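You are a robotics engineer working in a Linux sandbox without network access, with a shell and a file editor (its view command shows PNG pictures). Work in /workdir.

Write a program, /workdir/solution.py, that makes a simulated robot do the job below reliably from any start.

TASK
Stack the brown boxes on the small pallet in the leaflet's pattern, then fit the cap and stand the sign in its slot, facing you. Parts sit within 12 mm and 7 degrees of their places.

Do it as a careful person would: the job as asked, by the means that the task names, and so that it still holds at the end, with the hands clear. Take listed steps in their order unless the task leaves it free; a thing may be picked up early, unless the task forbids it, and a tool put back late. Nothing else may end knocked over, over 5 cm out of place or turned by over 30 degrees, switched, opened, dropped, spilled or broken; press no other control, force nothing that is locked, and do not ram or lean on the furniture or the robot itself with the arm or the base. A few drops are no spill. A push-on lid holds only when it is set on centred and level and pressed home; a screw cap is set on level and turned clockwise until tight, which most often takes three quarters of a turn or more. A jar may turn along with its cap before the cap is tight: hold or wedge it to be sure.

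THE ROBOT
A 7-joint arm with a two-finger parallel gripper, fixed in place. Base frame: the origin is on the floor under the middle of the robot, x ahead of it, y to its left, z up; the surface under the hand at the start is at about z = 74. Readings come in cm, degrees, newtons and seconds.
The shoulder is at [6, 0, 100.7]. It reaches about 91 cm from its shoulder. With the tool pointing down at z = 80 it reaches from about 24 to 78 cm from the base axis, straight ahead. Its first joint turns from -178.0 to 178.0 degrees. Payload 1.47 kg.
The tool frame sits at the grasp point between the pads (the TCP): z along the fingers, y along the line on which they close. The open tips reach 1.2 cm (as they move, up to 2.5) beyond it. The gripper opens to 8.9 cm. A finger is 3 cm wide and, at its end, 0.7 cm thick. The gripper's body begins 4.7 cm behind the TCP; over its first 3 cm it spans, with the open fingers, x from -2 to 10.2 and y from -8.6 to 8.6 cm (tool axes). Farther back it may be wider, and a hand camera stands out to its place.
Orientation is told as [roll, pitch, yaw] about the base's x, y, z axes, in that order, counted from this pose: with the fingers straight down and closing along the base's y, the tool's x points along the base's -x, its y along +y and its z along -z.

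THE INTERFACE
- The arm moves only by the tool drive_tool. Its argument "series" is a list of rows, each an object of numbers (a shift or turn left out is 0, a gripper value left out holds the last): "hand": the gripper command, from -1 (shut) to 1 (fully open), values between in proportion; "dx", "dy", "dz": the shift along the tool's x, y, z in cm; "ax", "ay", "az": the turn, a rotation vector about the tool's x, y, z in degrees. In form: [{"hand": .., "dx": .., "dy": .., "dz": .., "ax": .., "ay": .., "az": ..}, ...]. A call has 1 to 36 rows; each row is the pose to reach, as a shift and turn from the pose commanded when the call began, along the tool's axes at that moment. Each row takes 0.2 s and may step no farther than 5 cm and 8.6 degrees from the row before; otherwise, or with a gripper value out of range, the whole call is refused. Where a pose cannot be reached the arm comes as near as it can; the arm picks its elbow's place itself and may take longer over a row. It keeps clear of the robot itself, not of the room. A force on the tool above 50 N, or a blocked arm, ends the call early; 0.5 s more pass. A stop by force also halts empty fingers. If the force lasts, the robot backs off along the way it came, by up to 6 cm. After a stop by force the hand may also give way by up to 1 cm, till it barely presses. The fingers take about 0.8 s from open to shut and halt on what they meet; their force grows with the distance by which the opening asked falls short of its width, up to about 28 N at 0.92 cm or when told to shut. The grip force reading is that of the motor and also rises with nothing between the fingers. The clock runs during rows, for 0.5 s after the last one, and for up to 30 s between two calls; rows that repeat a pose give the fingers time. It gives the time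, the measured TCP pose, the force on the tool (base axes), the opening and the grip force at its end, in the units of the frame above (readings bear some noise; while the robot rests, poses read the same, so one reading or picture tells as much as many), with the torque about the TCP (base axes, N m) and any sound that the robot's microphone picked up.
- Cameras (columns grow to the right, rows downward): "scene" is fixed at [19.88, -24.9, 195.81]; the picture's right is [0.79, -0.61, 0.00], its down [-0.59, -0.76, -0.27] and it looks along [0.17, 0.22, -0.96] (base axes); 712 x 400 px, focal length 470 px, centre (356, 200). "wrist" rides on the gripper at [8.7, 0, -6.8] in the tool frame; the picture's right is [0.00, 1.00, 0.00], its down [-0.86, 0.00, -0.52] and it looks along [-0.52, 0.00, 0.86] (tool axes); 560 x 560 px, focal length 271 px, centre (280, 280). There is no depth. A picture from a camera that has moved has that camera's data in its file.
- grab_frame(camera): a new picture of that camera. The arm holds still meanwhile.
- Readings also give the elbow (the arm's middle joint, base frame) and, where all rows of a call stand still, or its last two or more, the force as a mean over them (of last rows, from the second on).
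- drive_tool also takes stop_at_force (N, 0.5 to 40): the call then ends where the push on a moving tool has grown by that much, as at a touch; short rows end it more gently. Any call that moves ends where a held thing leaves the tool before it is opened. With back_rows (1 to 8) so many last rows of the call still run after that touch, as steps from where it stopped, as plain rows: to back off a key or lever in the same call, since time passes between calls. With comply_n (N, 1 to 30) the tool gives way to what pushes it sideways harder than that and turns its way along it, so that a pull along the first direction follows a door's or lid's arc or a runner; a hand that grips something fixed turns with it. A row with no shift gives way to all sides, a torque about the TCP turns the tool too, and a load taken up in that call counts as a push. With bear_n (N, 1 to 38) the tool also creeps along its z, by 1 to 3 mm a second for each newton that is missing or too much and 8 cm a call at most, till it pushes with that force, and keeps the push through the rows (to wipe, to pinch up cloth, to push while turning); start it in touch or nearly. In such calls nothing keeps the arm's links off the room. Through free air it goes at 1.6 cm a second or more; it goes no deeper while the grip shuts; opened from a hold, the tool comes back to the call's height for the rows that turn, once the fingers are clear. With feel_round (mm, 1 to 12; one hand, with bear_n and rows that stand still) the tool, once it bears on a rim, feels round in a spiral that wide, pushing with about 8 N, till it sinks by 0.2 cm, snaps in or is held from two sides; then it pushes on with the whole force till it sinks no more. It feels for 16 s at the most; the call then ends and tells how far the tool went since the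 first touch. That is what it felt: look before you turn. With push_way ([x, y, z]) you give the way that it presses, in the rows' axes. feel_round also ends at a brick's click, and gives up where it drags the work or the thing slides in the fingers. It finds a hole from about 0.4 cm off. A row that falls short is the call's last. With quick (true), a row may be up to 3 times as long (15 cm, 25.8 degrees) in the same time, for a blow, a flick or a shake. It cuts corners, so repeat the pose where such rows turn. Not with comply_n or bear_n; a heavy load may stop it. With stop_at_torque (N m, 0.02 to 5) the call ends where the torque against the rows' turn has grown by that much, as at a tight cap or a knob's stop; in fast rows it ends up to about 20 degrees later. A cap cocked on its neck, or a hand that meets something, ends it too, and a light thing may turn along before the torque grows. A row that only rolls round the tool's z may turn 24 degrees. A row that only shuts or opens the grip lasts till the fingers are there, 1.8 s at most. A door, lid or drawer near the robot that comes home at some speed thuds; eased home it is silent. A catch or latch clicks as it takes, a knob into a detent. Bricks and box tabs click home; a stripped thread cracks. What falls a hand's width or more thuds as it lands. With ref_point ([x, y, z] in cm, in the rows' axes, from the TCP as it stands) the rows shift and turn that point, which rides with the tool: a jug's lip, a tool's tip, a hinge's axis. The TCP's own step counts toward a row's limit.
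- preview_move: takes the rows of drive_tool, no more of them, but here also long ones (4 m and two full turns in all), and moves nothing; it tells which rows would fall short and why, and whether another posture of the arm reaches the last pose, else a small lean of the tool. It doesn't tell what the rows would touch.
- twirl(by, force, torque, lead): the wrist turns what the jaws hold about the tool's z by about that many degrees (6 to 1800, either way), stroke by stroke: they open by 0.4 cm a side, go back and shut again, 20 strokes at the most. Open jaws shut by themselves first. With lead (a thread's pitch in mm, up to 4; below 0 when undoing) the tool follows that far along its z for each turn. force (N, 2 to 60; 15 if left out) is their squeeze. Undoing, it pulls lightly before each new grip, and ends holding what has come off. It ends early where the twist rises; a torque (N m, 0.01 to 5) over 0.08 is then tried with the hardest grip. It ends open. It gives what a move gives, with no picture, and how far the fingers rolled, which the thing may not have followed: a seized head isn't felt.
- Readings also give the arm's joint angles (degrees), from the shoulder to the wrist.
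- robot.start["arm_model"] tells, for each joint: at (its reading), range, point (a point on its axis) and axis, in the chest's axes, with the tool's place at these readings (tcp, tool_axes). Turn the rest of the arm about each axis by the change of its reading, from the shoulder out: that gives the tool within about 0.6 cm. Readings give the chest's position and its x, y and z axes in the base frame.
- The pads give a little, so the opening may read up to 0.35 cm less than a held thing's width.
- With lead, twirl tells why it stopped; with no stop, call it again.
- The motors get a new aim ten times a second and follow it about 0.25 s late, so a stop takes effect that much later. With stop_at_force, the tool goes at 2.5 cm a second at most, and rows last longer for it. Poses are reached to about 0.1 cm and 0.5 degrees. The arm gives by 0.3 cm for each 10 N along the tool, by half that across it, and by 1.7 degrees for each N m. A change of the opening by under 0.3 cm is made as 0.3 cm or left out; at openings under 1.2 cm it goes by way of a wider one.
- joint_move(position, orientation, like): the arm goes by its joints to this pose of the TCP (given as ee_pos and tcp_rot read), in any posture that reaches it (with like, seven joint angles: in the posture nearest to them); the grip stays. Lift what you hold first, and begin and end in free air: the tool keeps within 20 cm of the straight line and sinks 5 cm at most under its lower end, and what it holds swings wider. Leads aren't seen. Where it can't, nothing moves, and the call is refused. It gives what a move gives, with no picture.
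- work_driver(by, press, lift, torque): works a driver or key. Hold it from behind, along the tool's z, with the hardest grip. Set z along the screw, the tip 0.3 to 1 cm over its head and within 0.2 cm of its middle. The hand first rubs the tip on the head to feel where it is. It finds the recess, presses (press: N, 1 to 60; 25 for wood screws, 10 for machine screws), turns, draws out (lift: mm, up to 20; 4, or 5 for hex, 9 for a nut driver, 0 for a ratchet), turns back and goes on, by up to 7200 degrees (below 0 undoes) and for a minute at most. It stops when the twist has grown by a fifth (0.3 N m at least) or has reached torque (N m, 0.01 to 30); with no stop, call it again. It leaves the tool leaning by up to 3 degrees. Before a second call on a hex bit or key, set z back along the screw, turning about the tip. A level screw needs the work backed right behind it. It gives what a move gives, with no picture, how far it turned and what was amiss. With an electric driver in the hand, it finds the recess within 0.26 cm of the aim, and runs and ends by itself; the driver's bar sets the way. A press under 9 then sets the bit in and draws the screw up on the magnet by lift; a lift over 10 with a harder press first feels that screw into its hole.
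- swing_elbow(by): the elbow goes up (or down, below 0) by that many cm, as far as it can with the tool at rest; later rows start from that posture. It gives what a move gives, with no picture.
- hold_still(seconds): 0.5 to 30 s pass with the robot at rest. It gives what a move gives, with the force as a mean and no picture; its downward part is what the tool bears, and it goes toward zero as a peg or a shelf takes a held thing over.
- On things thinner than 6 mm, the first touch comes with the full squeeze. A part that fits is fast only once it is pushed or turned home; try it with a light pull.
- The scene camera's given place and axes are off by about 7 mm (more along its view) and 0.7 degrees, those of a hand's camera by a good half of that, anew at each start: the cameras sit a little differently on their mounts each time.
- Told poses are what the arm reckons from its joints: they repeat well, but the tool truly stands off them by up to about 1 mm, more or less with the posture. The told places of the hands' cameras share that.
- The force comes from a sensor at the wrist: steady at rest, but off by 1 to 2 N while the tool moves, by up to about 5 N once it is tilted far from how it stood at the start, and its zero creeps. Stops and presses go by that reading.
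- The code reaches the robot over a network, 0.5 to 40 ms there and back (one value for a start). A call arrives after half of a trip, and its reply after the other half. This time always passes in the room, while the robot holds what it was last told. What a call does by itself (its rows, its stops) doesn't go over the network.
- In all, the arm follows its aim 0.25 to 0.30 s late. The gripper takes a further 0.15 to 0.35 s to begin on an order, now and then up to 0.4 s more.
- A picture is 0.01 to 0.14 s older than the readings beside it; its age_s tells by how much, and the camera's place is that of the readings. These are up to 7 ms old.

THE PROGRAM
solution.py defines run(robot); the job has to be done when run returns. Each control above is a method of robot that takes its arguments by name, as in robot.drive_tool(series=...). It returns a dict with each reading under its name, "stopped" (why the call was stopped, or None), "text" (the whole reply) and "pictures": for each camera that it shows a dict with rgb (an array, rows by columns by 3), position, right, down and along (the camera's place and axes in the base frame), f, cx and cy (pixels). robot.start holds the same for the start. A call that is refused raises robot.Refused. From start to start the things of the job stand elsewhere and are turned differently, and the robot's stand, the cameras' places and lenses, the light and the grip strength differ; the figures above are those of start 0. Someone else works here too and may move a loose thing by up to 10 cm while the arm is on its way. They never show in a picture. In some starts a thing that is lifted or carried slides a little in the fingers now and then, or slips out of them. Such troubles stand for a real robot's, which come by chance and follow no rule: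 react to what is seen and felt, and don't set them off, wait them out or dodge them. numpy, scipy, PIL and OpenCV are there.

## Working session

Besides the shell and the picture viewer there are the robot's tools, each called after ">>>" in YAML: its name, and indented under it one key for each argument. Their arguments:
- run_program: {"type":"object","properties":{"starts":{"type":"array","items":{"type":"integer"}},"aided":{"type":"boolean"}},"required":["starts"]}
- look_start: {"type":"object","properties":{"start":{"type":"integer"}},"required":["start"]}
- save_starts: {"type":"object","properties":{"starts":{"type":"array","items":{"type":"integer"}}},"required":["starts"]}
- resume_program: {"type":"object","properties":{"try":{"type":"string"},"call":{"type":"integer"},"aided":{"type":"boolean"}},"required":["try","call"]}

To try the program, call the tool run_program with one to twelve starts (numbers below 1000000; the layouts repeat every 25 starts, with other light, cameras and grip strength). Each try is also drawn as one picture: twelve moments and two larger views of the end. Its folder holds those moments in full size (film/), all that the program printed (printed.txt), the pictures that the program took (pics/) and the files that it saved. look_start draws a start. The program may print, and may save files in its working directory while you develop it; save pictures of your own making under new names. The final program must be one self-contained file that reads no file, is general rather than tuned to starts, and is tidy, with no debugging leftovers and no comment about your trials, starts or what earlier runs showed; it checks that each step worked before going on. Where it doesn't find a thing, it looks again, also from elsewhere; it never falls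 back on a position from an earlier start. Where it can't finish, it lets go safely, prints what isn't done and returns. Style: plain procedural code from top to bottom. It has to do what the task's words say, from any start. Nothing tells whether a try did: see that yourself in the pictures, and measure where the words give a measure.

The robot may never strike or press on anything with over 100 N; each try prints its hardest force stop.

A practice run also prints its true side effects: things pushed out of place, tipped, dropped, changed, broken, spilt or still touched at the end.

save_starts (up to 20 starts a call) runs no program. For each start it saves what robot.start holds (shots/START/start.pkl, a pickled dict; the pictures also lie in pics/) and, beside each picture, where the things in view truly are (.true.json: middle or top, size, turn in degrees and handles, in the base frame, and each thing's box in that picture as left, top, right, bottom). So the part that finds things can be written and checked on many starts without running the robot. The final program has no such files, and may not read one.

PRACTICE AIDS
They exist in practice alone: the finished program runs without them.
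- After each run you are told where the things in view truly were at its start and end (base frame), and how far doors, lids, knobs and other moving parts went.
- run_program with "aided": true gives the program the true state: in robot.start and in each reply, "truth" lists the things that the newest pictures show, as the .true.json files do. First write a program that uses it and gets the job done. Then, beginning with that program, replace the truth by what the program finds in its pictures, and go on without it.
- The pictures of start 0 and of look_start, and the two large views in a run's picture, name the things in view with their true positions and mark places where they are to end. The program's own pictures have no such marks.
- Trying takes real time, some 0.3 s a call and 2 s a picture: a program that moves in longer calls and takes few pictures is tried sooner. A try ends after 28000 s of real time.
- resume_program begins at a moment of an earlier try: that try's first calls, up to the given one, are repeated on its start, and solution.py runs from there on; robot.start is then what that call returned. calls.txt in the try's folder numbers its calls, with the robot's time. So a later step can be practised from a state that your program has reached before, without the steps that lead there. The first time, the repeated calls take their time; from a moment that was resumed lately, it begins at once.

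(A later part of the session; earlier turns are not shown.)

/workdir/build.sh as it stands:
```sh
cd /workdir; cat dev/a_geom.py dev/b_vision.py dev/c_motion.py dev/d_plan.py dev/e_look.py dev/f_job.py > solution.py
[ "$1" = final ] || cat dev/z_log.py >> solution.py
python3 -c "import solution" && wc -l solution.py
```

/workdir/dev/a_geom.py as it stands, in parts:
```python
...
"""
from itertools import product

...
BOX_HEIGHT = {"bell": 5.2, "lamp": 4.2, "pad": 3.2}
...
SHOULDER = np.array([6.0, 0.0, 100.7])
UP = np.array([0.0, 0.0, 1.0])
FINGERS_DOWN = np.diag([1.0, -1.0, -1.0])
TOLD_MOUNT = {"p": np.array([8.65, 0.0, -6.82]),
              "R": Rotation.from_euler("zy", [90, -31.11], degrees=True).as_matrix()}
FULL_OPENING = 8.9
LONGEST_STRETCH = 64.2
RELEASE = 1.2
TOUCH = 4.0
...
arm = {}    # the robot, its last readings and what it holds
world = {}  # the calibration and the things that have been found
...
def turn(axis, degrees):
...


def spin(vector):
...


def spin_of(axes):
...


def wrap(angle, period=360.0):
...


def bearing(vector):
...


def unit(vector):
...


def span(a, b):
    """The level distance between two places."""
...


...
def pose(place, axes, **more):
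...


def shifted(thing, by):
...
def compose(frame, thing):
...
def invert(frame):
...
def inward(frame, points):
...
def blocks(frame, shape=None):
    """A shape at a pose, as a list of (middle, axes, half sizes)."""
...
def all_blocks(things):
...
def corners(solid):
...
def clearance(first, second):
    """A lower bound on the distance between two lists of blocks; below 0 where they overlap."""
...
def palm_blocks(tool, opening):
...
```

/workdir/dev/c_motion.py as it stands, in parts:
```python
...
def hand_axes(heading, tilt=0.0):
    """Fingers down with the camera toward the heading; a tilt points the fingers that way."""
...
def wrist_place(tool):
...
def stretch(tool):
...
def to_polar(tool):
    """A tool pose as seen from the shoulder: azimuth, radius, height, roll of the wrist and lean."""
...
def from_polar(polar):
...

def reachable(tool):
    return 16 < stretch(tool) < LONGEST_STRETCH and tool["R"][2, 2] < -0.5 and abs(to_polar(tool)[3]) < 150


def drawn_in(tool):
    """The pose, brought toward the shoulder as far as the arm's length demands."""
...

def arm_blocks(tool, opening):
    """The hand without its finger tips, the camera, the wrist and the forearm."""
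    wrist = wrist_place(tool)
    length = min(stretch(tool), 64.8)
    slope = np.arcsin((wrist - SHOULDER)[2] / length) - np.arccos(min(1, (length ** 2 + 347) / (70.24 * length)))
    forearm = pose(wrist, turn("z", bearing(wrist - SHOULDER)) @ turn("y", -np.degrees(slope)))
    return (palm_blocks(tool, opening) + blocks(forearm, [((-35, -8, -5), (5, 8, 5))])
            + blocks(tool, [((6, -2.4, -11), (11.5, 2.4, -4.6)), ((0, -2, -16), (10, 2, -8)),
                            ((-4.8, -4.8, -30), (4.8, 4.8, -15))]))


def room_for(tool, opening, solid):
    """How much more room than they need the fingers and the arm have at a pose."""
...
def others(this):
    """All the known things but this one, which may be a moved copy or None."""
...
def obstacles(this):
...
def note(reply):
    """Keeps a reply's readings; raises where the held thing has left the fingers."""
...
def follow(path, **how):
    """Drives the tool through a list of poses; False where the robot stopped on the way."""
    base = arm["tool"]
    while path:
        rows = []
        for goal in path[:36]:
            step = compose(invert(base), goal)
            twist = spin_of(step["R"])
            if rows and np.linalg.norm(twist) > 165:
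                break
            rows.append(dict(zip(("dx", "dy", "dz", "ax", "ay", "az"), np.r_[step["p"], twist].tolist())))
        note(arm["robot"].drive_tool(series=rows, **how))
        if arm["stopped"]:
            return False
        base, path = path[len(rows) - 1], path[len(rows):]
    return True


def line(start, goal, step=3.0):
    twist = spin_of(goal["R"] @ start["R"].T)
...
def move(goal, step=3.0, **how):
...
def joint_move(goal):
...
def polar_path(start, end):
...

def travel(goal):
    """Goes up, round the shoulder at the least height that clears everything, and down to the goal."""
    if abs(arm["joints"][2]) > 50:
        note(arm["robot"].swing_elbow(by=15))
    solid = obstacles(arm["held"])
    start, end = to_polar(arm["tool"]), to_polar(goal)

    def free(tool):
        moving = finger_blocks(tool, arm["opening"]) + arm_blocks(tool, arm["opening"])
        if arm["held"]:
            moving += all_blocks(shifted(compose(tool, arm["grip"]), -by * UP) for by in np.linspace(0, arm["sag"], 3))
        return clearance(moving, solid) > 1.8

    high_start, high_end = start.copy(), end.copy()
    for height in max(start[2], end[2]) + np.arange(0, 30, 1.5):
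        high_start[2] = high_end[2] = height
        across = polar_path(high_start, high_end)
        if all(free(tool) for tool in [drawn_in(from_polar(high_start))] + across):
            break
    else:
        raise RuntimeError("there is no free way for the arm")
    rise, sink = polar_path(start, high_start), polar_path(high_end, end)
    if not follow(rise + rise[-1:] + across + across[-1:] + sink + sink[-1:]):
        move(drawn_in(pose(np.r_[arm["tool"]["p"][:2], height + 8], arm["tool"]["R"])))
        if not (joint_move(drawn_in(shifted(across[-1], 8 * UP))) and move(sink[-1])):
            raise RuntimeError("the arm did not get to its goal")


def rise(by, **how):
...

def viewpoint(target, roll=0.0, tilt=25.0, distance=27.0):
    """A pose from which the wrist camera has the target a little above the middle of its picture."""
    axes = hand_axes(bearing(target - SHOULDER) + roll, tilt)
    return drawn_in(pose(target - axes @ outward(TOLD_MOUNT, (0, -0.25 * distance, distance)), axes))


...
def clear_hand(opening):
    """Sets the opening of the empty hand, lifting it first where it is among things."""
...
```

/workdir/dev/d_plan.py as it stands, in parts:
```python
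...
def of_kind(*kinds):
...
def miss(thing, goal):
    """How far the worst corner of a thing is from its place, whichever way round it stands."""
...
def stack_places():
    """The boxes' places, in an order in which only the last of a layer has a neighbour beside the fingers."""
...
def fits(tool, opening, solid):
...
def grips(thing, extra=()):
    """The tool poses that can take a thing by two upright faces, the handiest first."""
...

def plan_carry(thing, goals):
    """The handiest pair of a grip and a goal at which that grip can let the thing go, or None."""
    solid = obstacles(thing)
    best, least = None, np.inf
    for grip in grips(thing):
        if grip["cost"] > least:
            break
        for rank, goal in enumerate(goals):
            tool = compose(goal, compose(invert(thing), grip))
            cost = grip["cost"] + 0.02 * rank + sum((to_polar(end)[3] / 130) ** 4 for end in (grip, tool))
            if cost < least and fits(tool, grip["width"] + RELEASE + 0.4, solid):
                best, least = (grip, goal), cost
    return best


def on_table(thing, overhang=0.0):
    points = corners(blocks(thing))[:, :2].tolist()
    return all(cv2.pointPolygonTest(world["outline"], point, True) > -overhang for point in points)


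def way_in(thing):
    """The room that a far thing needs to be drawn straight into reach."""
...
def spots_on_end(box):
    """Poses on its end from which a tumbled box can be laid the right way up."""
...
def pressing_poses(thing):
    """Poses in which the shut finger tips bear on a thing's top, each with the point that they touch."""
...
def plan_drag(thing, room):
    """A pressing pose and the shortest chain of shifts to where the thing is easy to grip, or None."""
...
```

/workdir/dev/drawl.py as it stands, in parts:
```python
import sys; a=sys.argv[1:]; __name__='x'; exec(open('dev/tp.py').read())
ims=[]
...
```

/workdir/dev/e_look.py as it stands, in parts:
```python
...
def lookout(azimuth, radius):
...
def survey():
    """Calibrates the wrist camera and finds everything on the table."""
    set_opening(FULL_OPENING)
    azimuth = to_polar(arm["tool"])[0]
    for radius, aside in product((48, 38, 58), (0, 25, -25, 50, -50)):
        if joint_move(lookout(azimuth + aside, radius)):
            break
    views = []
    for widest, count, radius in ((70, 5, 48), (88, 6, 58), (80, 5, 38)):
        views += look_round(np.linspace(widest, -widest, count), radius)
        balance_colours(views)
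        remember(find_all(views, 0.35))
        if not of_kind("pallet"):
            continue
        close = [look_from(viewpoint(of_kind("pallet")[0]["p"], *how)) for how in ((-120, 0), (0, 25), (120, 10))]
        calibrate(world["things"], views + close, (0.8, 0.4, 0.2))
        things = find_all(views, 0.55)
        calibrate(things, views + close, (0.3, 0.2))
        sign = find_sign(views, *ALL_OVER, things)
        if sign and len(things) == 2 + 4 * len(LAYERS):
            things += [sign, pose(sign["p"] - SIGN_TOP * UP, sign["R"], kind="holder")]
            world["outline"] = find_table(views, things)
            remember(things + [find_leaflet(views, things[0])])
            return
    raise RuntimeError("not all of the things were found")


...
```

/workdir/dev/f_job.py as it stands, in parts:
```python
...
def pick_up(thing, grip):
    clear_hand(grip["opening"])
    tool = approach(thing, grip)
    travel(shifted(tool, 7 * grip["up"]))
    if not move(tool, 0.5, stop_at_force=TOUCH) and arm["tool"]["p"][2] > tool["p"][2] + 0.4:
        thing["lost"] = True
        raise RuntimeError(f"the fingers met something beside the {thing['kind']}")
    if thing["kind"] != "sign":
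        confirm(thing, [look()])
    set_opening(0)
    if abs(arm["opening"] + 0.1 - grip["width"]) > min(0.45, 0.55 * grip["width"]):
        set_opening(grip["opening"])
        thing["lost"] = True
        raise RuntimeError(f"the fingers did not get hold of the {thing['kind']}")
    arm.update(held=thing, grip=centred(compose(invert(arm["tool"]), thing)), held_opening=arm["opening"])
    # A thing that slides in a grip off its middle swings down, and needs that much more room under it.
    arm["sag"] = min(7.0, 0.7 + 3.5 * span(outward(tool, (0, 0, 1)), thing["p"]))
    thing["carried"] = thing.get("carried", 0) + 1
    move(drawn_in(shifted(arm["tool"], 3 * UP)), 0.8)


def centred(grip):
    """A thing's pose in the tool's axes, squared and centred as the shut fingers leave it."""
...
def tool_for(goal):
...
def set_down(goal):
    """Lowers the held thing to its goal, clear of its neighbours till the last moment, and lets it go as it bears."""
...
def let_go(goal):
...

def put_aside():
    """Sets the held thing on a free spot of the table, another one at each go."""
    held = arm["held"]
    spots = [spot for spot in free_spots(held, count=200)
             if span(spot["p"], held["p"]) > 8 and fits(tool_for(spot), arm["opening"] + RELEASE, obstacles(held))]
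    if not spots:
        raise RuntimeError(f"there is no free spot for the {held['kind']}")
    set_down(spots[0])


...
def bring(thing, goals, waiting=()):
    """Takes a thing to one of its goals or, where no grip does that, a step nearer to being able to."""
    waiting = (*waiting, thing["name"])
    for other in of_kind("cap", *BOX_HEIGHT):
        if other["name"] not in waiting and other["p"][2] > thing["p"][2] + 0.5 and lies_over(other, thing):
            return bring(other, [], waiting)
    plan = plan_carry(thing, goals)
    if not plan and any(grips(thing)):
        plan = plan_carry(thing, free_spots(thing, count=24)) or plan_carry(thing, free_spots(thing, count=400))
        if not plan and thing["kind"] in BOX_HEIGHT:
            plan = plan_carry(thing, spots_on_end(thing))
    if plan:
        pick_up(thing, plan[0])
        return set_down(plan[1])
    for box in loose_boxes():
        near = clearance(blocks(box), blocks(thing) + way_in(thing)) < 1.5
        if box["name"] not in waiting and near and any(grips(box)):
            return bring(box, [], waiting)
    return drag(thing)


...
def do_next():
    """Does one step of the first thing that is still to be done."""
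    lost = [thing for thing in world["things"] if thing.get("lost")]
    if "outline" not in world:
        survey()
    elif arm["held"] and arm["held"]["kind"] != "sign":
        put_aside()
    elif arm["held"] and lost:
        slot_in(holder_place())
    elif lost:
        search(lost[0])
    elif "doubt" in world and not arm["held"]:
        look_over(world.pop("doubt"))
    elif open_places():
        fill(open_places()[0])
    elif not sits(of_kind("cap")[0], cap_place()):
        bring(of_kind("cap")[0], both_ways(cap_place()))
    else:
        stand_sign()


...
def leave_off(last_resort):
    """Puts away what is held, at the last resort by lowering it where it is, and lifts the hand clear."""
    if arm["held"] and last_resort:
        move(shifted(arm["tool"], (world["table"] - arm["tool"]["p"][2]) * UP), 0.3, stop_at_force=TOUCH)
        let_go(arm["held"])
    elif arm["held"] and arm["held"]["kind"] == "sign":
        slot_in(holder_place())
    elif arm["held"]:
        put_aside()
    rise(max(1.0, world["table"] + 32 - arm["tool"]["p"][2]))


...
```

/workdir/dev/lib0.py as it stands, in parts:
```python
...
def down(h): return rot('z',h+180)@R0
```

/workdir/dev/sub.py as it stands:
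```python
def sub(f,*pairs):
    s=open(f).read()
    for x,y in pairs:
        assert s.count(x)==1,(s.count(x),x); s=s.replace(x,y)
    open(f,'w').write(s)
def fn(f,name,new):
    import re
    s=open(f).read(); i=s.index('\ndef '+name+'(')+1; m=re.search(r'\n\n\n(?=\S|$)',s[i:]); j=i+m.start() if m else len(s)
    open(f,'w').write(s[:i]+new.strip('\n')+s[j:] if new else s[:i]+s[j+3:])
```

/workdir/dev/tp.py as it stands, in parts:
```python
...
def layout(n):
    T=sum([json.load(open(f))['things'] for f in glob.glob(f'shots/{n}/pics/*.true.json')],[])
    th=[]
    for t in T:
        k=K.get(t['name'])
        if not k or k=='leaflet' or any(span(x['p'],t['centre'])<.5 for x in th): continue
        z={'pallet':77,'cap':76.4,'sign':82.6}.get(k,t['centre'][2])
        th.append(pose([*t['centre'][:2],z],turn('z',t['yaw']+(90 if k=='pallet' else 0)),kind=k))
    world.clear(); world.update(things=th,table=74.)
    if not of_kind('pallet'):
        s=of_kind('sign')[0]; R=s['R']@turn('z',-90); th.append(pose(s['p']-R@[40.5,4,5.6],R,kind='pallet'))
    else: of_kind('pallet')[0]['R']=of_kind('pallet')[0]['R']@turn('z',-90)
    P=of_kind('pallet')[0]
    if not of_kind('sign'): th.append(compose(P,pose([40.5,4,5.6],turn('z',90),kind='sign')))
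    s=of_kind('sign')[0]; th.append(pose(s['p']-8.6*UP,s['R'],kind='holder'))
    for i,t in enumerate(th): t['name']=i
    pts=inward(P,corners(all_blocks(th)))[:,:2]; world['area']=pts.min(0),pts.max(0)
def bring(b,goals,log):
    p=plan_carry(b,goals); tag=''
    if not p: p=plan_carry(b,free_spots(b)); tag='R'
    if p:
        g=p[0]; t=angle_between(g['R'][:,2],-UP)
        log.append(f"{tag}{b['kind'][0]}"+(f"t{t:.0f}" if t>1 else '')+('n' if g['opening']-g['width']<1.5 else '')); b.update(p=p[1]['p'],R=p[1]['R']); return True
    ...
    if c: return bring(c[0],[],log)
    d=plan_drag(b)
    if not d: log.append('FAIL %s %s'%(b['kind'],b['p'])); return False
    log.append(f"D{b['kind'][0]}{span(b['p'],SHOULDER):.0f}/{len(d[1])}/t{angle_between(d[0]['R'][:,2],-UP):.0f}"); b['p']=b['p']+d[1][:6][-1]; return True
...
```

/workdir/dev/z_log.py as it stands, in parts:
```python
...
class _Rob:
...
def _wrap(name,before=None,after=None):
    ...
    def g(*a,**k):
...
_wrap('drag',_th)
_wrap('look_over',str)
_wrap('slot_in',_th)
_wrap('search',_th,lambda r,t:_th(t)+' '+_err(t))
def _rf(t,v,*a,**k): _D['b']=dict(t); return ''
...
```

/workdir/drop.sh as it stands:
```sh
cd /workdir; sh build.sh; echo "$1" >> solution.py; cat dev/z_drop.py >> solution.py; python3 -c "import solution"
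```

View /workdir/pics/m.png

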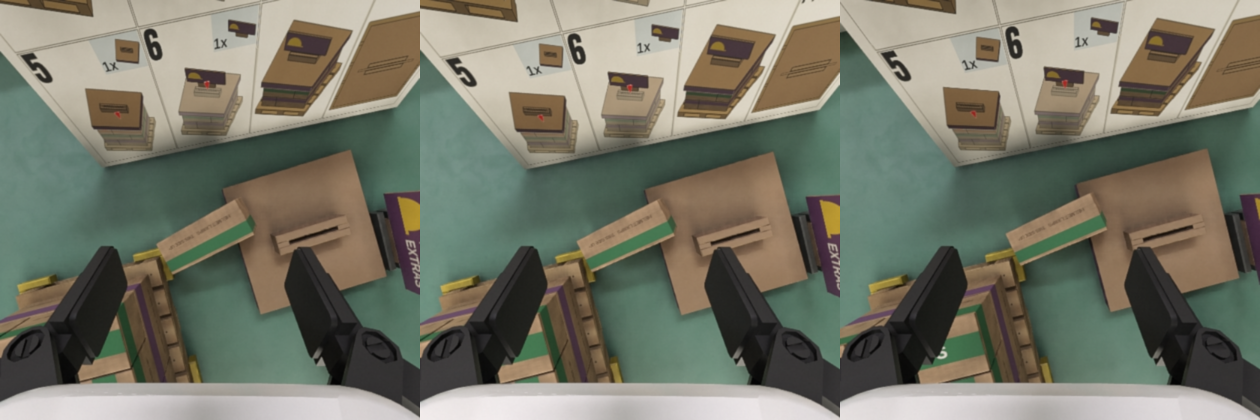

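```bash
cd /workdir && cat > e.py <<'EOF'
exec(open('dev/sub.py').read())
M='dev/c_motion.py'
fn(M,'reachable','''
def forearm_of(tool):
    """The forearm's pose with the elbow up: at the wrist, its x pointing from the elbow to there."""
    wrist = wrist_place(tool)
    length = np.clip(stretch(tool), 10, 64.8)
    slope = np.arcsin(unit(wrist - SHOULDER)[2]) - np.arccos(min(1, (length ** 2 + 347) / (70.24 * length)))
    return pose(wrist, turn("z", bearing(wrist - SHOULDER)) @ turn("y", -np.degrees(slope)))


def reachable(tool):
    """Whether the arm gets to a pose; a steep lean must not wring the wrist round."""
    _, sideways, bent = tool["R"][:, 2] @ forearm_of(tool)["R"] @ turn("y", 12.7)
    plain = tool["R"][2, 2] < -0.9 or (stretch(tool) > 26 and abs(sideways) < max(0.15, -1.5 * bent))
    return plain and 16 < stretch(tool) < LONGEST_STRETCH and tool["R"][2, 2] < -0.5 and abs(to_polar(tool)[3]) < 150
''')
fn(M,'arm_blocks','''
def arm_blocks(tool, opening):
    """The hand without its finger tips, the forearm, the camera and the wrist."""
    return (palm_blocks(tool, opening) + blocks(forearm_of(tool), [((-35, -8, -5), (5, 8, 5))])
            + blocks(tool, [((6, -2.4, -11), (11.5, 2.4, -4.6)), ((0, -2, -16), (10, 2, -8)),
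                            ((-4.8, -4.8, -30), (4.8, 4.8, -15))]))
''')
sub(M,('''False where the robot stopped on the way."""''','''False where the robot stopped on the way or fell short."""'''),
('''        if arm["stopped"]:
            return False
        base, path = path[len(rows) - 1], path[len(rows):]
''','''        base, path = path[len(rows) - 1], path[len(rows):]
        left = compose(invert(base), arm["tool"])
        if arm["stopped"] or np.linalg.norm(left["p"]) > 1.2 or np.linalg.norm(spin_of(left["R"])) > 4:
            return False
'''),
('''    if abs(arm["joints"][2]) > 50:
        note(arm["robot"].swing_elbow(by=15))
''',''),
('''def travel(goal):
    """Goes up, round the shoulder at the least height that clears everything, and down to the goal."""''','''def route(goal):
    """A path up, round the shoulder at the least height that clears everything, and down to the goal."""'''),
('''    rise, sink = polar_path(start, high_start), polar_path(high_end, end)
    if not follow(rise + rise[-1:] + across + across[-1:] + sink + sink[-1:]):
        move(drawn_in(pose(np.r_[arm["tool"]["p"][:2], height + 8], arm["tool"]["R"])))
        if not (joint_move(drawn_in(shifted(across[-1], 8 * UP))) and move(sink[-1])):
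            raise RuntimeError("the arm did not get to its goal")
''','''    up, down = polar_path(start, high_start), polar_path(high_end, end)
    return up + up[-1:] + across + across[-1:] + down + down[-1:]
'''),
('''def viewpoint(''','''def lookout(azimuth, radius, tilt=30.0):
    return pose(SHOULDER + turn("z", azimuth) @ (radius, 0, 11), hand_axes(azimuth, tilt))


def twisted():
    return abs(arm["joints"][2]) > 60 or abs(arm["joints"][4]) > 80


def untwist():
    """Brings the arm into its plain posture, elbow up, high over the table."""
    rise(max(1.0, SHOULDER[2] - arm["tool"]["p"][2]))
    azimuth = to_polar(arm["tool"])[0]
    goals = [lookout(azimuth + aside, radius, 10) for radius, aside in product((48, 38, 58), (0, 25, -25, 50, -50))]
    if not any(joint_move(goal) for goal in goals):
        note(arm["robot"].swing_elbow(by=15))


def travel(goal):
    if not follow(route(goal)):
        untwist()
        if not follow(route(goal)):
            raise RuntimeError("the arm did not get to its goal")


def viewpoint('''))
E='dev/e_look.py'
fn(E,'lookout','')
sub(E,('''    azimuth = to_polar(arm["tool"])[0]
    for radius, aside in product((48, 38, 58), (0, 25, -25, 50, -50)):
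        if joint_move(lookout(azimuth + aside, radius)):
            break
''','''    untwist()
'''))
P='dev/d_plan.py'
fn(P,'free_spots','''
def poses_at(place, kind, stances):
    """The ways in which a thing can rest on the table at a place."""
    spots = [pose(place, turn("z", bearing(place - SHOULDER) + yaw) @ spin(stance), kind=kind)
             for yaw in range(0, 360, 45) for stance in stances]
    return [shifted(spot, (world["table"] - corners(blocks(spot))[:, 2].min()) * UP) for spot in spots]


def free_spots(thing, stances, count):
    """Poses on the table with room all round and away from the pallet, the nearest first."""
    solid = all_blocks(others(thing)) + blocks(of_kind("pallet")[0], [((-14, -14, -3), (14, 14, 20))])
    solid += [block for other in others(thing) if other["kind"] in BOX_HEIGHT for block in way_in(other)]
    places = [SHOULDER + turn("z", azimuth) @ (radius, 0, 0)
              for radius in range(34, 68, 3) for azimuth in np.arange(-100, 101, 170 / radius)]
    spots = (spot for place in sorted(places, key=lambda place: span(place, thing["p"])) if span(place, thing["p"]) > 5
             for spot in poses_at(place, thing["kind"], stances))
    return list(islice((spot for spot in spots if on_table(spot) and clearance(blocks(spot), solid) > 3), count))
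''')
fn(P,'spots_on_end','''
def turning_spots(box, stances, next_stances):
    """Free spots from which a box can be turned on into one of the next stances."""
    spots = (spot for spot in free_spots(box, stances, 1000 * len(stances))[::11]
             if plan_carry({**box, **spot}, poses_at(spot["p"], box["kind"], next_stances)))
    return list(islice(spots, 30))


def plan_halfway(thing):
    """A carry that leaves a thing upright on a free spot or, if it has tumbled, a step nearer to that."""
    plan = plan_carry(thing, free_spots(thing, UPRIGHT, 24)) or plan_carry(thing, free_spots(thing, UPRIGHT, 400))
    if plan or thing["kind"] not in BOX_HEIGHT or thing["R"][2, 2] > 0.8:
        return plan
    return (plan_carry(thing, turning_spots(thing, ON_END, UPRIGHT))
            or plan_carry(thing, free_spots(thing, ON_END, 800))
            or plan_carry(thing, turning_spots(thing, LYING, ON_END)))
''')
sub('dev/a_geom.py',('import product','import islice, product'),('''TOLD_MOUNT = {''','''UPRIGHT, ON_END, LYING = [(0, 0, 0)], [(0, 90, 0), (0, -90, 0)], [(90, 0, 0), (-90, 0, 0), (180, 0, 0)]
TOLD_MOUNT = {'''))
F='dev/f_job.py'
sub(F,('''    plan = plan_carry(thing, goals)
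    if not plan and any(grips(thing)):
        plan = plan_carry(thing, free_spots(thing, count=24)) or plan_carry(thing, free_spots(thing, count=400))
        if not plan and thing["kind"] in BOX_HEIGHT:
            plan = plan_carry(thing, spots_on_end(thing))
''','''    plan = any(grips(thing)) and (plan_carry(thing, goals) or plan_halfway(thing))
'''),
('''    elif lost:
        search''','''    elif twisted() and not arm["held"]:
        clear_hand(FULL_OPENING)
        untwist()
    elif lost:
        search'''))
fn(F,'put_aside','''
def lower_and_lose():
    """Lowers the held thing just as it hangs, and lets it go where it bears."""
    held = arm["held"]
    move(shifted(arm["tool"], (world["table"] - arm["tool"]["p"][2]) * UP), 0.3, stop_at_force=TOUCH)
    let_go(held)
    held["lost"] = True


def put_aside():
    """Sets the held thing on a free spot of the table, upright if the grip allows it."""
    held = arm["held"]
    spots = free_spots(held, UPRIGHT, 800)
    spot = next((spot for spot in spots if fits(tool_for(spot), arm["opening"] + RELEASE, obstacles(held))), None)
    if spot:
        return set_down(spot)
    if spots:
        place = max(spots[:200], key=lambda spot: clearance(blocks(spot), all_blocks(others(held))) + on_table(spot, -4))
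        polar = to_polar(arm["tool"])
        travel(from_polar(np.r_[to_polar(place)[:2], polar[2:]]))
    return lower_and_lose()
''')
sub(F,('''        move(shifted(arm["tool"], (world["table"] - arm["tool"]["p"][2]) * UP), 0.3, stop_at_force=TOUCH)
        let_go(arm["held"])
''','''        lower_and_lose()
'''))
s=open('dev/tp.py').read()
s=s.replace("pts=inward(P,corners(all_blocks(th)))[:,:2]; world['area']=pts.min(0),pts.max(0)","world['outline']=cv2.convexHull(corners(all_blocks(th))[:,:2].astype(np.float32))")
s=s.replace("if not p: p=plan_carry(b,free_spots(b))","if not p and any(grips(b)): p=plan_halfway(b)").replace("d=plan_drag(b)","d=plan_drag(b,1.2) or plan_drag(b,.5)")
open('dev/tp.py','w').write(s)
EOF
python3 e.py; sh build.sh; python3 dev/tp.py
```

```text
1551 solution.py
0 b b b b lt12 l l l p p p p c s 0.4
1 b b b b l l l l pt35 p p FAIL pad [92.8  7.5 75.6] c st12 1.1
2 b b b b lt24 l l l p p p p c st12 0.3
3 b b b b l l l l p p p Dp81/9/t30 Dp75/3/t30 p c s 3.3
4 b b Rpn b b l l l FAIL lamp [ 61.9 -57.8  76.1] c s 2.0
5 b b b b l l lt24 l p p p p c s 1.1
6 b b b b l ln l l pt24 p p p c s 0.4
7 b b b Rl Db80/13/t30 Db77/7/t30 b l l l l p p p Dp80/5/t30 p c st12 10.0
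8 b b b b lt45 l l Rp Dl78/4/t30 l p p pn p c st12 2.2
9 b b b Rp Rp Db78/4/t30 bt12 lt24 l l l p p p p c s 2.7
10 bt12 b b b l l l l pt24 pt12 p pt12n c s 1.4
11 b b b b lt12 l l l p p p p c st12 0.4
12 b b b b lt12 l ln l p p p p c st24 0.4
13 bt12 b b b l l l l pt12 p p p c s 0.4
14 b b b b l l l Dl74/8/t30 Dl67/2/t30 l pt12 p p pt12 c st12 4.8
15 b b b b l l l Dl77/6/t30 lt12 pt24 p p p c s 2.0
16 b bt45 b b lt24 lt12 l l p p p p c st24 0.5
17 bt12 b b b l l l l p p p Dp82/3/t30 pt12 c st12 1.5
18 b b b Rl Db73/4/t30 b lt24 l l l p p p p c st12 2.2
19 bt12 b b b l l l l p p p p c s 0.4
20 bt35 b b b l l l l pt12 p p p c st12 0.4
21 b b b b lt24 ln l l pt12 p p p c s 0.6
22 b b Rl b b l l l l p p p p c s 0.9
23 b b b b lt12 l l l p p p p c s 0.4
24 b b b b l l l l p p p p c s 0.9
```

```bash
cd /workdir && cat > t.py <<'EOF'
import sys; sys.argv=sys.argv[:1]
__name__='x'
exec(open('dev/tp.py').read())
for n,xy in((1,(92.8,7.5)),(4,(61.9,-57.8))):
    layout(n); b=min(world['things'],key=lambda t:span(t['p'],xy)); P=of_kind('pallet')[0]
    S=stack_places(); k=11 if n==1 else 7
    bx=sorted([t for t in of_kind(*BOX_HEIGHT) if t is not b],key=lambda t:-BOX_HEIGHT[t['kind']])
    for t,s in zip(bx[:k],S): t.update(p=s['p'],R=s['R'])
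    print(n,[(t['kind'],inward(P,t['p'])[:2]) for t in world['things'] if span(t['p'],b['p'])<30])
    solid=all_blocks(others(b))
    print([(to_polar(t)[3:].round(),round(stretch(t),1),reachable(t),round(room_for(t,0,solid),1)) for t,p in pressing_poses(b) if stretch(t)<64.2][::9])
    world['outline']=np.array([[-200,-200],[200,-200],[200,200],[-200,200]],np.float32)
    for room in (1.2,.5):
        d=plan_drag(b,room); print(d and (to_polar(d[0])[3:],np.array(d[1])@P['R']))
EOF
python3 t.py
```

```text
1 [('pad', array([50.3, 10.9])), ('cap', array([25.7,  6.2])), ('sign', array([40.5,  4. ])), ('holder', array([40.5,  4. ]))]
[(array([  0.,   0., -45.,   0.]), 64.1, np.True_, -0.8), (array([-21., -16., -42.,   0.]), 63.5, np.True_, -0.8), (array([-20., -18., -49.,   0.]), 62.3, np.False_, -1.9), (array([-35., -34., -47.,   0.]), 63.5, np.False_, -2.9)]
None
None
4 [('lamp', array([47.8, 11.9])), ('pad', array([ 40.7, -11.9])), ('cap', array([25.7,  2.1])), ('sign', array([40.5,  4. ])), ('holder', array([40.5,  4. ]))]
[(array([ -0.,  -0., -30.,   0.]), 61.4, np.True_, 1.9), (array([ -0.,  -0., -45.,   0.]), 57.3, np.True_, -0.0), (array([ 20.,  16., -42.,   0.]), 58.1, np.False_, -1.2), (array([-20., -16., -42.,   0.]), 58.1, np.False_, 0.2), (array([ 20.,  18., -49.,   0.]), 56.9, np.False_, -2.0), (array([-20., -18., -49.,   0.]), 56.9, np.False_, -0.9), (array([ 35.,  30., -42.,   0.]), 58.9, np.False_, -1.1), (array([-35., -30., -42.,   0.]), 58.9, np.False_, -0.2), (array([ 36.,  34., -47.,   0.]), 58.2, np.False_, -1.5), (array([-36., -34., -47.,   0.]), 58.2, np.False_, -1.1)]
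(array([ -0.,  -0., -30.,   0.]), array([[  0. ,  -1.5,   0. ],
       [  0. ,  -3. ,   0. ],
       [  1.5,  -4.5,   0. ],
       [  3. ,  -6. ,   0. ],
       [  3. ,  -7.5,   0. ],
       [  3. ,  -9. ,   0. ],
       [  3. , -10.5,   0. ],
       [  3. , -12. ,   0. ],
       [  3. , -13.5,   0. ],
       [  3. , -15. ,   0. ],
       [  1.5, -15. ,   0. ]]))
(array([ -0.,  -0., -30.,   0.]), array([[  0. ,  -1.5,   0. ],
       [  0. ,  -3. ,   0. ],
       [  1.5,  -4.5,   0. ],
       [  1.5,  -6. ,   0. ],
       [  1.5,  -7.5,   0. ],
       [  1.5,  -9. ,   0. ],
       [  1.5, -10.5,   0. ],
       [  1.5, -12. ,   0. ],
       [  1.5, -13.5,   0. ],
       [  1.5, -15. ,   0. ]]))
```

```bash
cd /workdir && cat > e.py <<'EOF'
exec(open('dev/sub.py').read())
M='dev/c_motion.py'
fn(M,'reachable','''
def reachable(tool):
    return 16 < stretch(tool) < LONGEST_STRETCH and tool["R"][2, 2] < -0.5 and abs(to_polar(tool)[3]) < 150


def wrung(tool):
    """Whether a steep lean folds the arm right up, or wrings the wrist round."""
    _, sideways, bent = tool["R"][:, 2] @ forearm_of(tool)["R"] @ turn("y", 12.7)
    return tool["R"][2, 2] > -0.9 and (stretch(tool) < 26 or abs(sideways) > max(0.15, -1.5 * bent))
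''')
fn('dev/d_plan.py','plan_carry','''
def plan_carry(thing, goals):
    """The handiest pair of a grip and a goal at which that grip can let the thing go, or None."""
    solid = obstacles(thing)
    best, least = None, np.inf
    for grip in grips(thing):
        if grip["cost"] > least:
            break
        for rank, goal in enumerate(goals):
            tool = compose(goal, compose(invert(thing), grip))
            if not reachable(tool):
                continue
            cost = grip["cost"] + 0.02 * rank + sum((to_polar(end)[3] / 130) ** 4 for end in (grip, tool))
            if wrung(grip) or wrung(tool):
                cost += 2 if thing["R"][2, 2] > 0.8 else np.inf
            if cost < least and fits(tool, grip["width"] + RELEASE + 0.4, solid):
                best, least = (grip, goal), cost
    return best
''')
s=open('dev/tp.py').read()
s=s.replace("cv2.convexHull(corners(all_blocks(th))[:,:2].astype(np.float32))","cv2.convexHull(np.vstack([corners(all_blocks(th))[:,:2]+(P['R']@d)[:2] for d in ((-5,0,0),(5,0,0),(0,5,0))]).astype(np.float32))")
open('dev/tp.py','w').write(s)
EOF
python3 e.py; python3 dev/tp.py 1 4 8 16; cat > t.py <<'EOF'
import sys; sys.argv=sys.argv[:1]
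__name__='x'
exec(open('dev/tp.py').read())
rng=np.random.default_rng(1)
for n in (0,4,7,19,21,23):
  for st in ((90,0,0),(180,0,0),(0,90,0)):
    layout(n); b=of_kind(*BOX_HEIGHT)[rng.integers(11)]; b['R']=b['R']@spin(st); b['p'][2]+=74-corners(blocks(b))[:,2].min(); out=[]; t0=time.time()
    for k in range(6):
        if b['R'][2,2]>.9: break
        p=any(grips(b)) and plan_halfway(b)
        if not p: out.append('FAIL %s'%p); break
        t=compose(p[1],compose(invert(b),p[0])); b.update(p=p[1]['p'],R=p[1]['R'])
        out.append(f"{'esu'[np.abs(b['R'][2]).argmax()]} r{to_polar(p[0])[1]:.0f}{to_polar(p[0])[3:6].round().astype(int)}->r{to_polar(t)[1]:.0f}{to_polar(t)[3:6].round().astype(int)}")
    print(n,b['kind'],st,' | '.join(out).replace('  ',' '),round(time.time()-t0))
EOF
python3 t.py
```

```text
1 b b b b l l l l pt35 p p Dp87/12/t52 Dp80/7/t30 Dp74/1/t30 p c st12 2.6
4 b b Rpn b b l l l Dl80/15/t30 Dl79/9/t30 Dl74/3/t30 l p p p p c s 2.5
8 b b b b lt45 l l Rp Dl78/4/t30 l p p pn p c st12 1.5
16 bt45 b b b lt24 lt12 l l p p p p c st24 0.3
0 lamp (90, 0, 0) e r44[-47 26 24]->r48[ 0  0 -55] | u r49[-89 35  0]->r49[95 55 5] 7
0 lamp (180, 0, 0) e r44[-47 26 24]->r50[ 0  0 -55] | u r53[ 0 0 35]->r49[95 55 5] 7
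0 pad (0, 90, 0) u r39[-50 27 22]->r43[95 55 5] 0
4 pad (90, 0, 0) e r61[ 77 -34  8]->r60[ 0  0 -55] | u r61[-88 35  1]->r58[94 55 4] 9
4 bell (180, 0, 0) u r28[24 0 0]->r52[0 0 0] | e r53[ 0 0 35]->r58[91 55 1] | u r58[ 89 -35  0]->r58[94 55 4] 20
4 bell (0, 90, 0) u r35[ 5 -3 35]->r48[ 0  0 -55] 0
7 pad (90, 0, 0) e r49[-35 20 29]->r59[ 0  0 -55] | u r61[-88 45  1]->r54[ 0  0 -45] 6
7 pad (180, 0, 0) FAIL False 0
7 bell (0, 90, 0) u r46[ 1 -1 35]->r49[95 55 5] 0
19 bell (90, 0, 0) e r56[-17 10 33]->r63[ 0  0 -55] | u r64[-89 35  0]->r58[-94 -55  4] 5
19 pad (180, 0, 0) e r54[-133 -25  24]->r58[ 88 -55  2] | u r58[-88 35  1]->r55[94 55 4] 9
19 lamp (0, 90, 0) u r67[-91 45 -1]->r67[93 45 3] 0
21 bell (90, 0, 0) e r61[ 62 -31 16]->r58[-91 -55  1] | e r58[0 0 0]->r61[45 0 0] | e r61[45 0 0]->r61[45 0 0] | e r61[45 0 0]->r61[45 0 0] | e r61[45 0 0]->r61[45 0 0] | e r61[45 0 0]->r61[45 0 0] 27
21 pad (180, 0, 0) e r63[ -1 -1 -45]->r67[-89 45  1] | e r67[-90  0  0]->r58[0 0 0] | u r56[ 0  0 -55]->r67[-87 35  2] 9
21 bell (0, 90, 0) e r44[7 0 0]->r61[-90  0  0] | u r61[ 89 -35  0]->r49[-138 -37  41] 4
23 lamp (90, 0, 0) e r52[-46 25 24]->r49[-91 -55  1] | u r50[ 0 0 35]->r51[ 0  0 -55] 4
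23 lamp (180, 0, 0) e r61[-52 28 21]->r67[92 55 1] | u r67[-92 -55  2]->r61[-87 35  2] 4
23 lamp (0, 90, 0) e r31[-53  0  0]->r58[45 0 0] | e r58[45 0 0]->r55[0 0 0] | e r55[0 0 0]->r58[45 0 0] | e r58[45 0 0]->r55[0 0 0] | e r55[0 0 0]->r58[45 0 0] | e r58[45 0 0]->r55[0 0 0] 20
```

```bash
cd /workdir && cat > e.py <<'EOF'
exec(open('dev/sub.py').read())
P='dev/d_plan.py'
fn(P,'turning_spots','''
def turning_spots(box, stances, next_stances):
    """Free spots from which a box can be turned on into one of the next stances."""
    spots, goals = (some[::len(some) // 150 | 1] for some in (free_spots(box, stances), free_spots(box, next_stances)))
    good = (spot for spot in spots
            if plan_carry({**box, **spot}, [goal for goal in goals if span(goal["p"], spot["p"]) > 6]))
    return list(islice(good, 20))
''')
sub(P,('def free_spots(thing, stances, count)','def free_spots(thing, stances, count=None)'),('free_spots(thing, UPRIGHT, 400)','free_spots(thing, UPRIGHT)'),('free_spots(thing, ON_END, 800)','free_spots(thing, ON_END)'))
sub('dev/f_job.py',('free_spots(held, UPRIGHT, 800)','free_spots(held, UPRIGHT)'))
EOF
python3 e.py; timeout 550 python3 t.py
```

```text
0 lamp (90, 0, 0) e r44[-47 26 24]->r49[91 55 1] | u r50[ 0 0 35]->r49[95 55 5] 8
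0 lamp (180, 0, 0) e r44[-47 26 24]->r50[ 0  0 -55] | u r53[ 0 0 35]->r49[95 55 5] 8
0 pad (0, 90, 0) u r39[-50 27 22]->r43[95 55 5] 0
4 pad (90, 0, 0) e r61[ 77 -34  8]->r57[ 0  0 -55] | u r58[-88 35  1]->r58[94 55 4] 33
4 bell (180, 0, 0) u r28[24 0 0]->r55[0 0 0] | e r56[ 0 0 35]->r48[ 0  0 -55] | u r50[ 0 0 35]->r51[ 0  0 -55] 47
4 bell (0, 90, 0) u r35[ 5 -3 35]->r48[ 0  0 -55] 0
7 pad (90, 0, 0) e r49[-35 20 29]->r55[-92 -55  2] | u r53[ 0  0 -55]->r53[ 0 0 35] 7
7 pad (180, 0, 0) FAIL False 0
7 bell (0, 90, 0) u r46[ 1 -1 35]->r49[95 55 5] 0
19 bell (90, 0, 0) e r56[-17 10 33]->r60[ 0  0 -55] | u r61[-89 35  0]->r55[-94 -55  4] 13
19 pad (180, 0, 0) e r54[-133 -25  24]->r55[-88 55  2] | u r55[ 88 -35  1]->r43[139 36 41] 13
19 lamp (0, 90, 0) u r67[-91 45 -1]->r67[93 45 3] 0
21 bell (90, 0, 0) e r61[ 62 -31 16]->r66[ 0  0 -55] | e r67[0 0 0]->r58[-45  0  0] | e r58[45 0 0]->r64[45 0 0] | e r64[45 0 0]->r58[45 0 0] | e r58[45 0 0]->r64[45 0 0] | e r64[45 0 0]->r58[45 0 0] 70
21 pad (180, 0, 0) e r63[ -1 -1 -45]->r58[-88 45  1] | u r58[ 88 -45  1]->r67[93 45 3] 14
21 bell (0, 90, 0) e r44[7 0 0]->r49[-45  0  0] | e r49[45 0 0]->r43[-45  0  0] | e r43[45 0 0]->r49[45 0 0] | e r49[45 0 0]->r43[0 0 0] | e r43[0 0 0]->r49[45 0 0] | e r49[45 0 0]->r43[0 0 0] 77
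23 lamp (90, 0, 0) e r52[-46 25 24]->r48[ 0  0 -55] | u r49[ 89 -35  0]->r51[ 0  0 -55] 7
23 lamp (180, 0, 0) e r61[-52 28 21]->r58[92 55 2] | u r58[-92 -55  2]->r64[-87 35  2] 11
23 lamp (0, 90, 0) e r31[-53  0  0]->r58[45 0 0] | e r58[45 0 0]->r55[0 0 0] | e r55[0 0 0]->r58[45 0 0] | e r58[45 0 0]->r55[0 0 0] | e r55[0 0 0]->r58[45 0 0] | e r58[45 0 0]->r55[0 0 0] 35
```

```bash
cd /workdir && cp t.py dev/ttumble.py && cat > t.py <<'EOF'
import sys; sys.argv=sys.argv[:1]
__name__='x'
exec(open('dev/tp.py').read())
rng=np.random.default_rng(1)
for n in (0,4,7,19,21,23):
  for st in ((90,0,0),(180,0,0),(0,90,0)):
    layout(n); b=of_kind(*BOX_HEIGHT)[rng.integers(11)]; b['R']=b['R']@spin(st); b['p'][2]+=74-corners(blocks(b))[:,2].min(); out=[]; t0=time.time()
    if n<21 or st[1]==0: continue
    U=free_spots(b,UPRIGHT); E=free_spots(b,ON_END); G=turning_spots(b,ON_END,UPRIGHT)
    print(n,len(U),len(E),len(G),b['R'][2],[g['R'][2,0].round() for g in G],{(round(span(u['p'],SHOULDER)),round(bearing(u['p']-SHOULDER)),round(wrap(bearing(u['R'][:,0])-bearing(u['p']-SHOULDER),180))) for u in U})
EOF
python3 t.py
```

```text
21 0 80 0 [-1.  0.  0.] [] set()
23 0 28 0 [-1.  0.  0.] [] set()
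```

```bash
cd /workdir && cat > e.py <<'EOF'
exec(open('dev/sub.py').read())
P='dev/d_plan.py'
fn(P,'turning_spots','''
def turning_spots(box, stances, next_stances):
    """Free spots, other than its present one, from which a box can be turned on into one of the next stances."""
    spots, goals = (some[::len(some) // 150 | 1] for some in (free_spots(box, stances), free_spots(box, next_stances)))
    return list(islice((spot for spot in spots if miss(spot, box) > 1.5 and plan_carry({**box, **spot}, goals)), 20))
''')
fn(P,'free_spots','''
def free_spots(thing, stances):
    """Poses on the table with room all round and away from the pallet, the roomy and near ones first."""
    solid = all_blocks(others(thing)) + blocks(of_kind("pallet")[0], [((-14, -14, -3), (14, 14, 20))])
    solid += [block for other in others(thing) if other["kind"] in BOX_HEIGHT for block in way_in(other)]
    spots = [spot for radius in range(34, 68, 3) for azimuth in np.arange(-100, 101, 170 / radius)
             for spot in poses_at(SHOULDER + turn("z", azimuth) @ (radius, 0, 0), thing["kind"], stances)]
    spots = [{**spot, "room": clearance(blocks(spot), solid)} for spot in spots if on_table(spot)]
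    return sorted((spot for spot in spots if spot["room"] > 1.7),
                  key=lambda spot: (spot["room"] < 3, span(spot["p"], thing["p"])))
''')
sub(P,('plan_carry(thing, free_spots(thing, UPRIGHT, 24)) or ',''))
fn('dev/f_job.py','put_aside','''
def put_aside():
    """Sets the held thing on a free spot of the table or back where it was, upright if the grip allows it."""
    held = arm["held"]
    spots = free_spots(held, UPRIGHT) + [arm["origin"]]
    for spot in spots:
        if span(spot["p"], held["p"]) > 5 and fits(tool_for(spot), arm["opening"] + RELEASE, obstacles(held)):
            return set_down(spot)
    spot = max(spots, key=lambda spot: spot.get("room", 0) + 2 * on_table(spot, -4))
    travel(from_polar(np.r_[to_polar(spot)[:2], to_polar(arm["tool"])[2:]]))
    return lower_and_lose()
''')
sub('dev/f_job.py',('''    arm.update(held=thing, grip=centred(compose(invert(arm["tool"]), thing)), held_opening=arm["opening"])''','''    arm.update(held=thing, grip=centred(compose(invert(arm["tool"]), thing)), held_opening=arm["opening"],
               origin=dict(thing))'''))
EOF
python3 e.py; (timeout 550 python3 dev/tp.py 4 7 8 9 18 22 > o.txt &) ; timeout 560 python3 dev/ttumble.py; cat o.txt
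```

```text
0 lamp (90, 0, 0) e r44[-47 26 24]->r46[91 55 1] | u r47[ 0 0 35]->r49[95 55 5] 24
0 lamp (180, 0, 0) e r44[-47 26 24]->r43[-92 -55  2] | u r43[-89 35  0]->r49[95 55 5] 23
0 pad (0, 90, 0) u r39[-50 27 22]->r40[96 55 6] 2
4 pad (90, 0, 0) e r61[ 77 -34  8]->r57[ 0  0 -55] | u r58[-88 35  1]->r58[94 55 4] 42
4 bell (180, 0, 0) u r28[24 0 0]->r55[0 0 0] | e r56[ 0 0 35]->r54[ 0  0 -55] | u r56[ 0 0 35]->r51[ 0  0 -55] 64
4 bell (0, 90, 0) u r35[ 5 -3 35]->r48[ 0  0 -55] 1
7 pad (90, 0, 0) e r49[-35 20 29]->r50[ 0  0 -55] | u r52[-88 45  2]->r53[ 0  0 -45] 16
7 pad (180, 0, 0) FAIL False 0
7 bell (0, 90, 0) u r46[ 1 -1 35]->r49[95 55 5] 1
19 bell (90, 0, 0) e r56[-17 10 33]->r54[ 0  0 -55] | u r55[-89 35  0]->r55[-94 -55  4] 17
19 pad (180, 0, 0) e r54[-133 -25  24]->r55[-88 55  2] | u r55[ 88 -35  1]->r55[94 55 4] 16
19 lamp (0, 90, 0) u r67[-91 45 -1]->r67[93 45 3] 1
21 bell (90, 0, 0) e r61[ 62 -31 16]->r66[ 0  0 -55] | u r67[-89 35  1]->r57[ 0  0 -55] 18
21 pad (180, 0, 0) e r63[ -1 -1 -45]->r64[-89 45  1] | u r64[-92 -55  2]->r67[-87 35  2] 18
21 bell (0, 90, 0) e r44[7 0 0]->r43[-90  0  0] | u r43[ 88 -35  1]->r57[ 0  0 -55] 11
23 lamp (90, 0, 0) e r52[-46 25 24]->r48[ 0  0 -55] | u r49[ 89 -35  0]->r49[95 55 5] 16
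23 lamp (180, 0, 0) e r61[-52 28 21]->r61[92 55 2] | u r61[-92 -55  2]->r61[-87 35  2] 9
23 lamp (0, 90, 0) e r31[-53  0  0]->r58[45 0 0] | e r58[45 0 0]->r58[45 0 0] | e r58[45 0 0]->r58[45 0 0] | e r58[45 0 0]->r58[45 0 0] | e r58[45 0 0]->r58[45 0 0] | e r58[45 0 0]->r58[45 0 0] 99
4 b b Rpn b b l l l Dl80/15/t30 Dl79/9/t30 Dl74/3/t30 l p p p p c s 3.2
7 b b b Rl Db80/13/t30 Db78/7/t30 b l l l l p p p Dp80/5/t30 p c st12 5.5
8 b b b b lt45 l l Rp Dl78/4/t30 l p p pn p c st12 2.2
9 b b b Rp Rp Db78/4/t30 bt12 lt24 l l l p p p p c s 2.6
18 b b b Rl Db73/4/t30 b lt24 l l l p p p p c st12 1.5
22 b b Rl b b l l l l p p p p c s 1.4
```

```bash
cd /workdir && python3 - <<'EOF'
exec(open('dev/sub.py').read())
sub('dev/z_log.py',("_wrap('look_over',str)","_wrap('look_over',str)\n_wrap('untwist',str)\n_wrap('lower_and_lose',str)"))
EOF
sh drop.sh 'DROPS=lambda:[3,7,11]; SHARES=[.3,.5,.7]; TILTS=[25,40,50]'
```

```text
1558 solution.py
```

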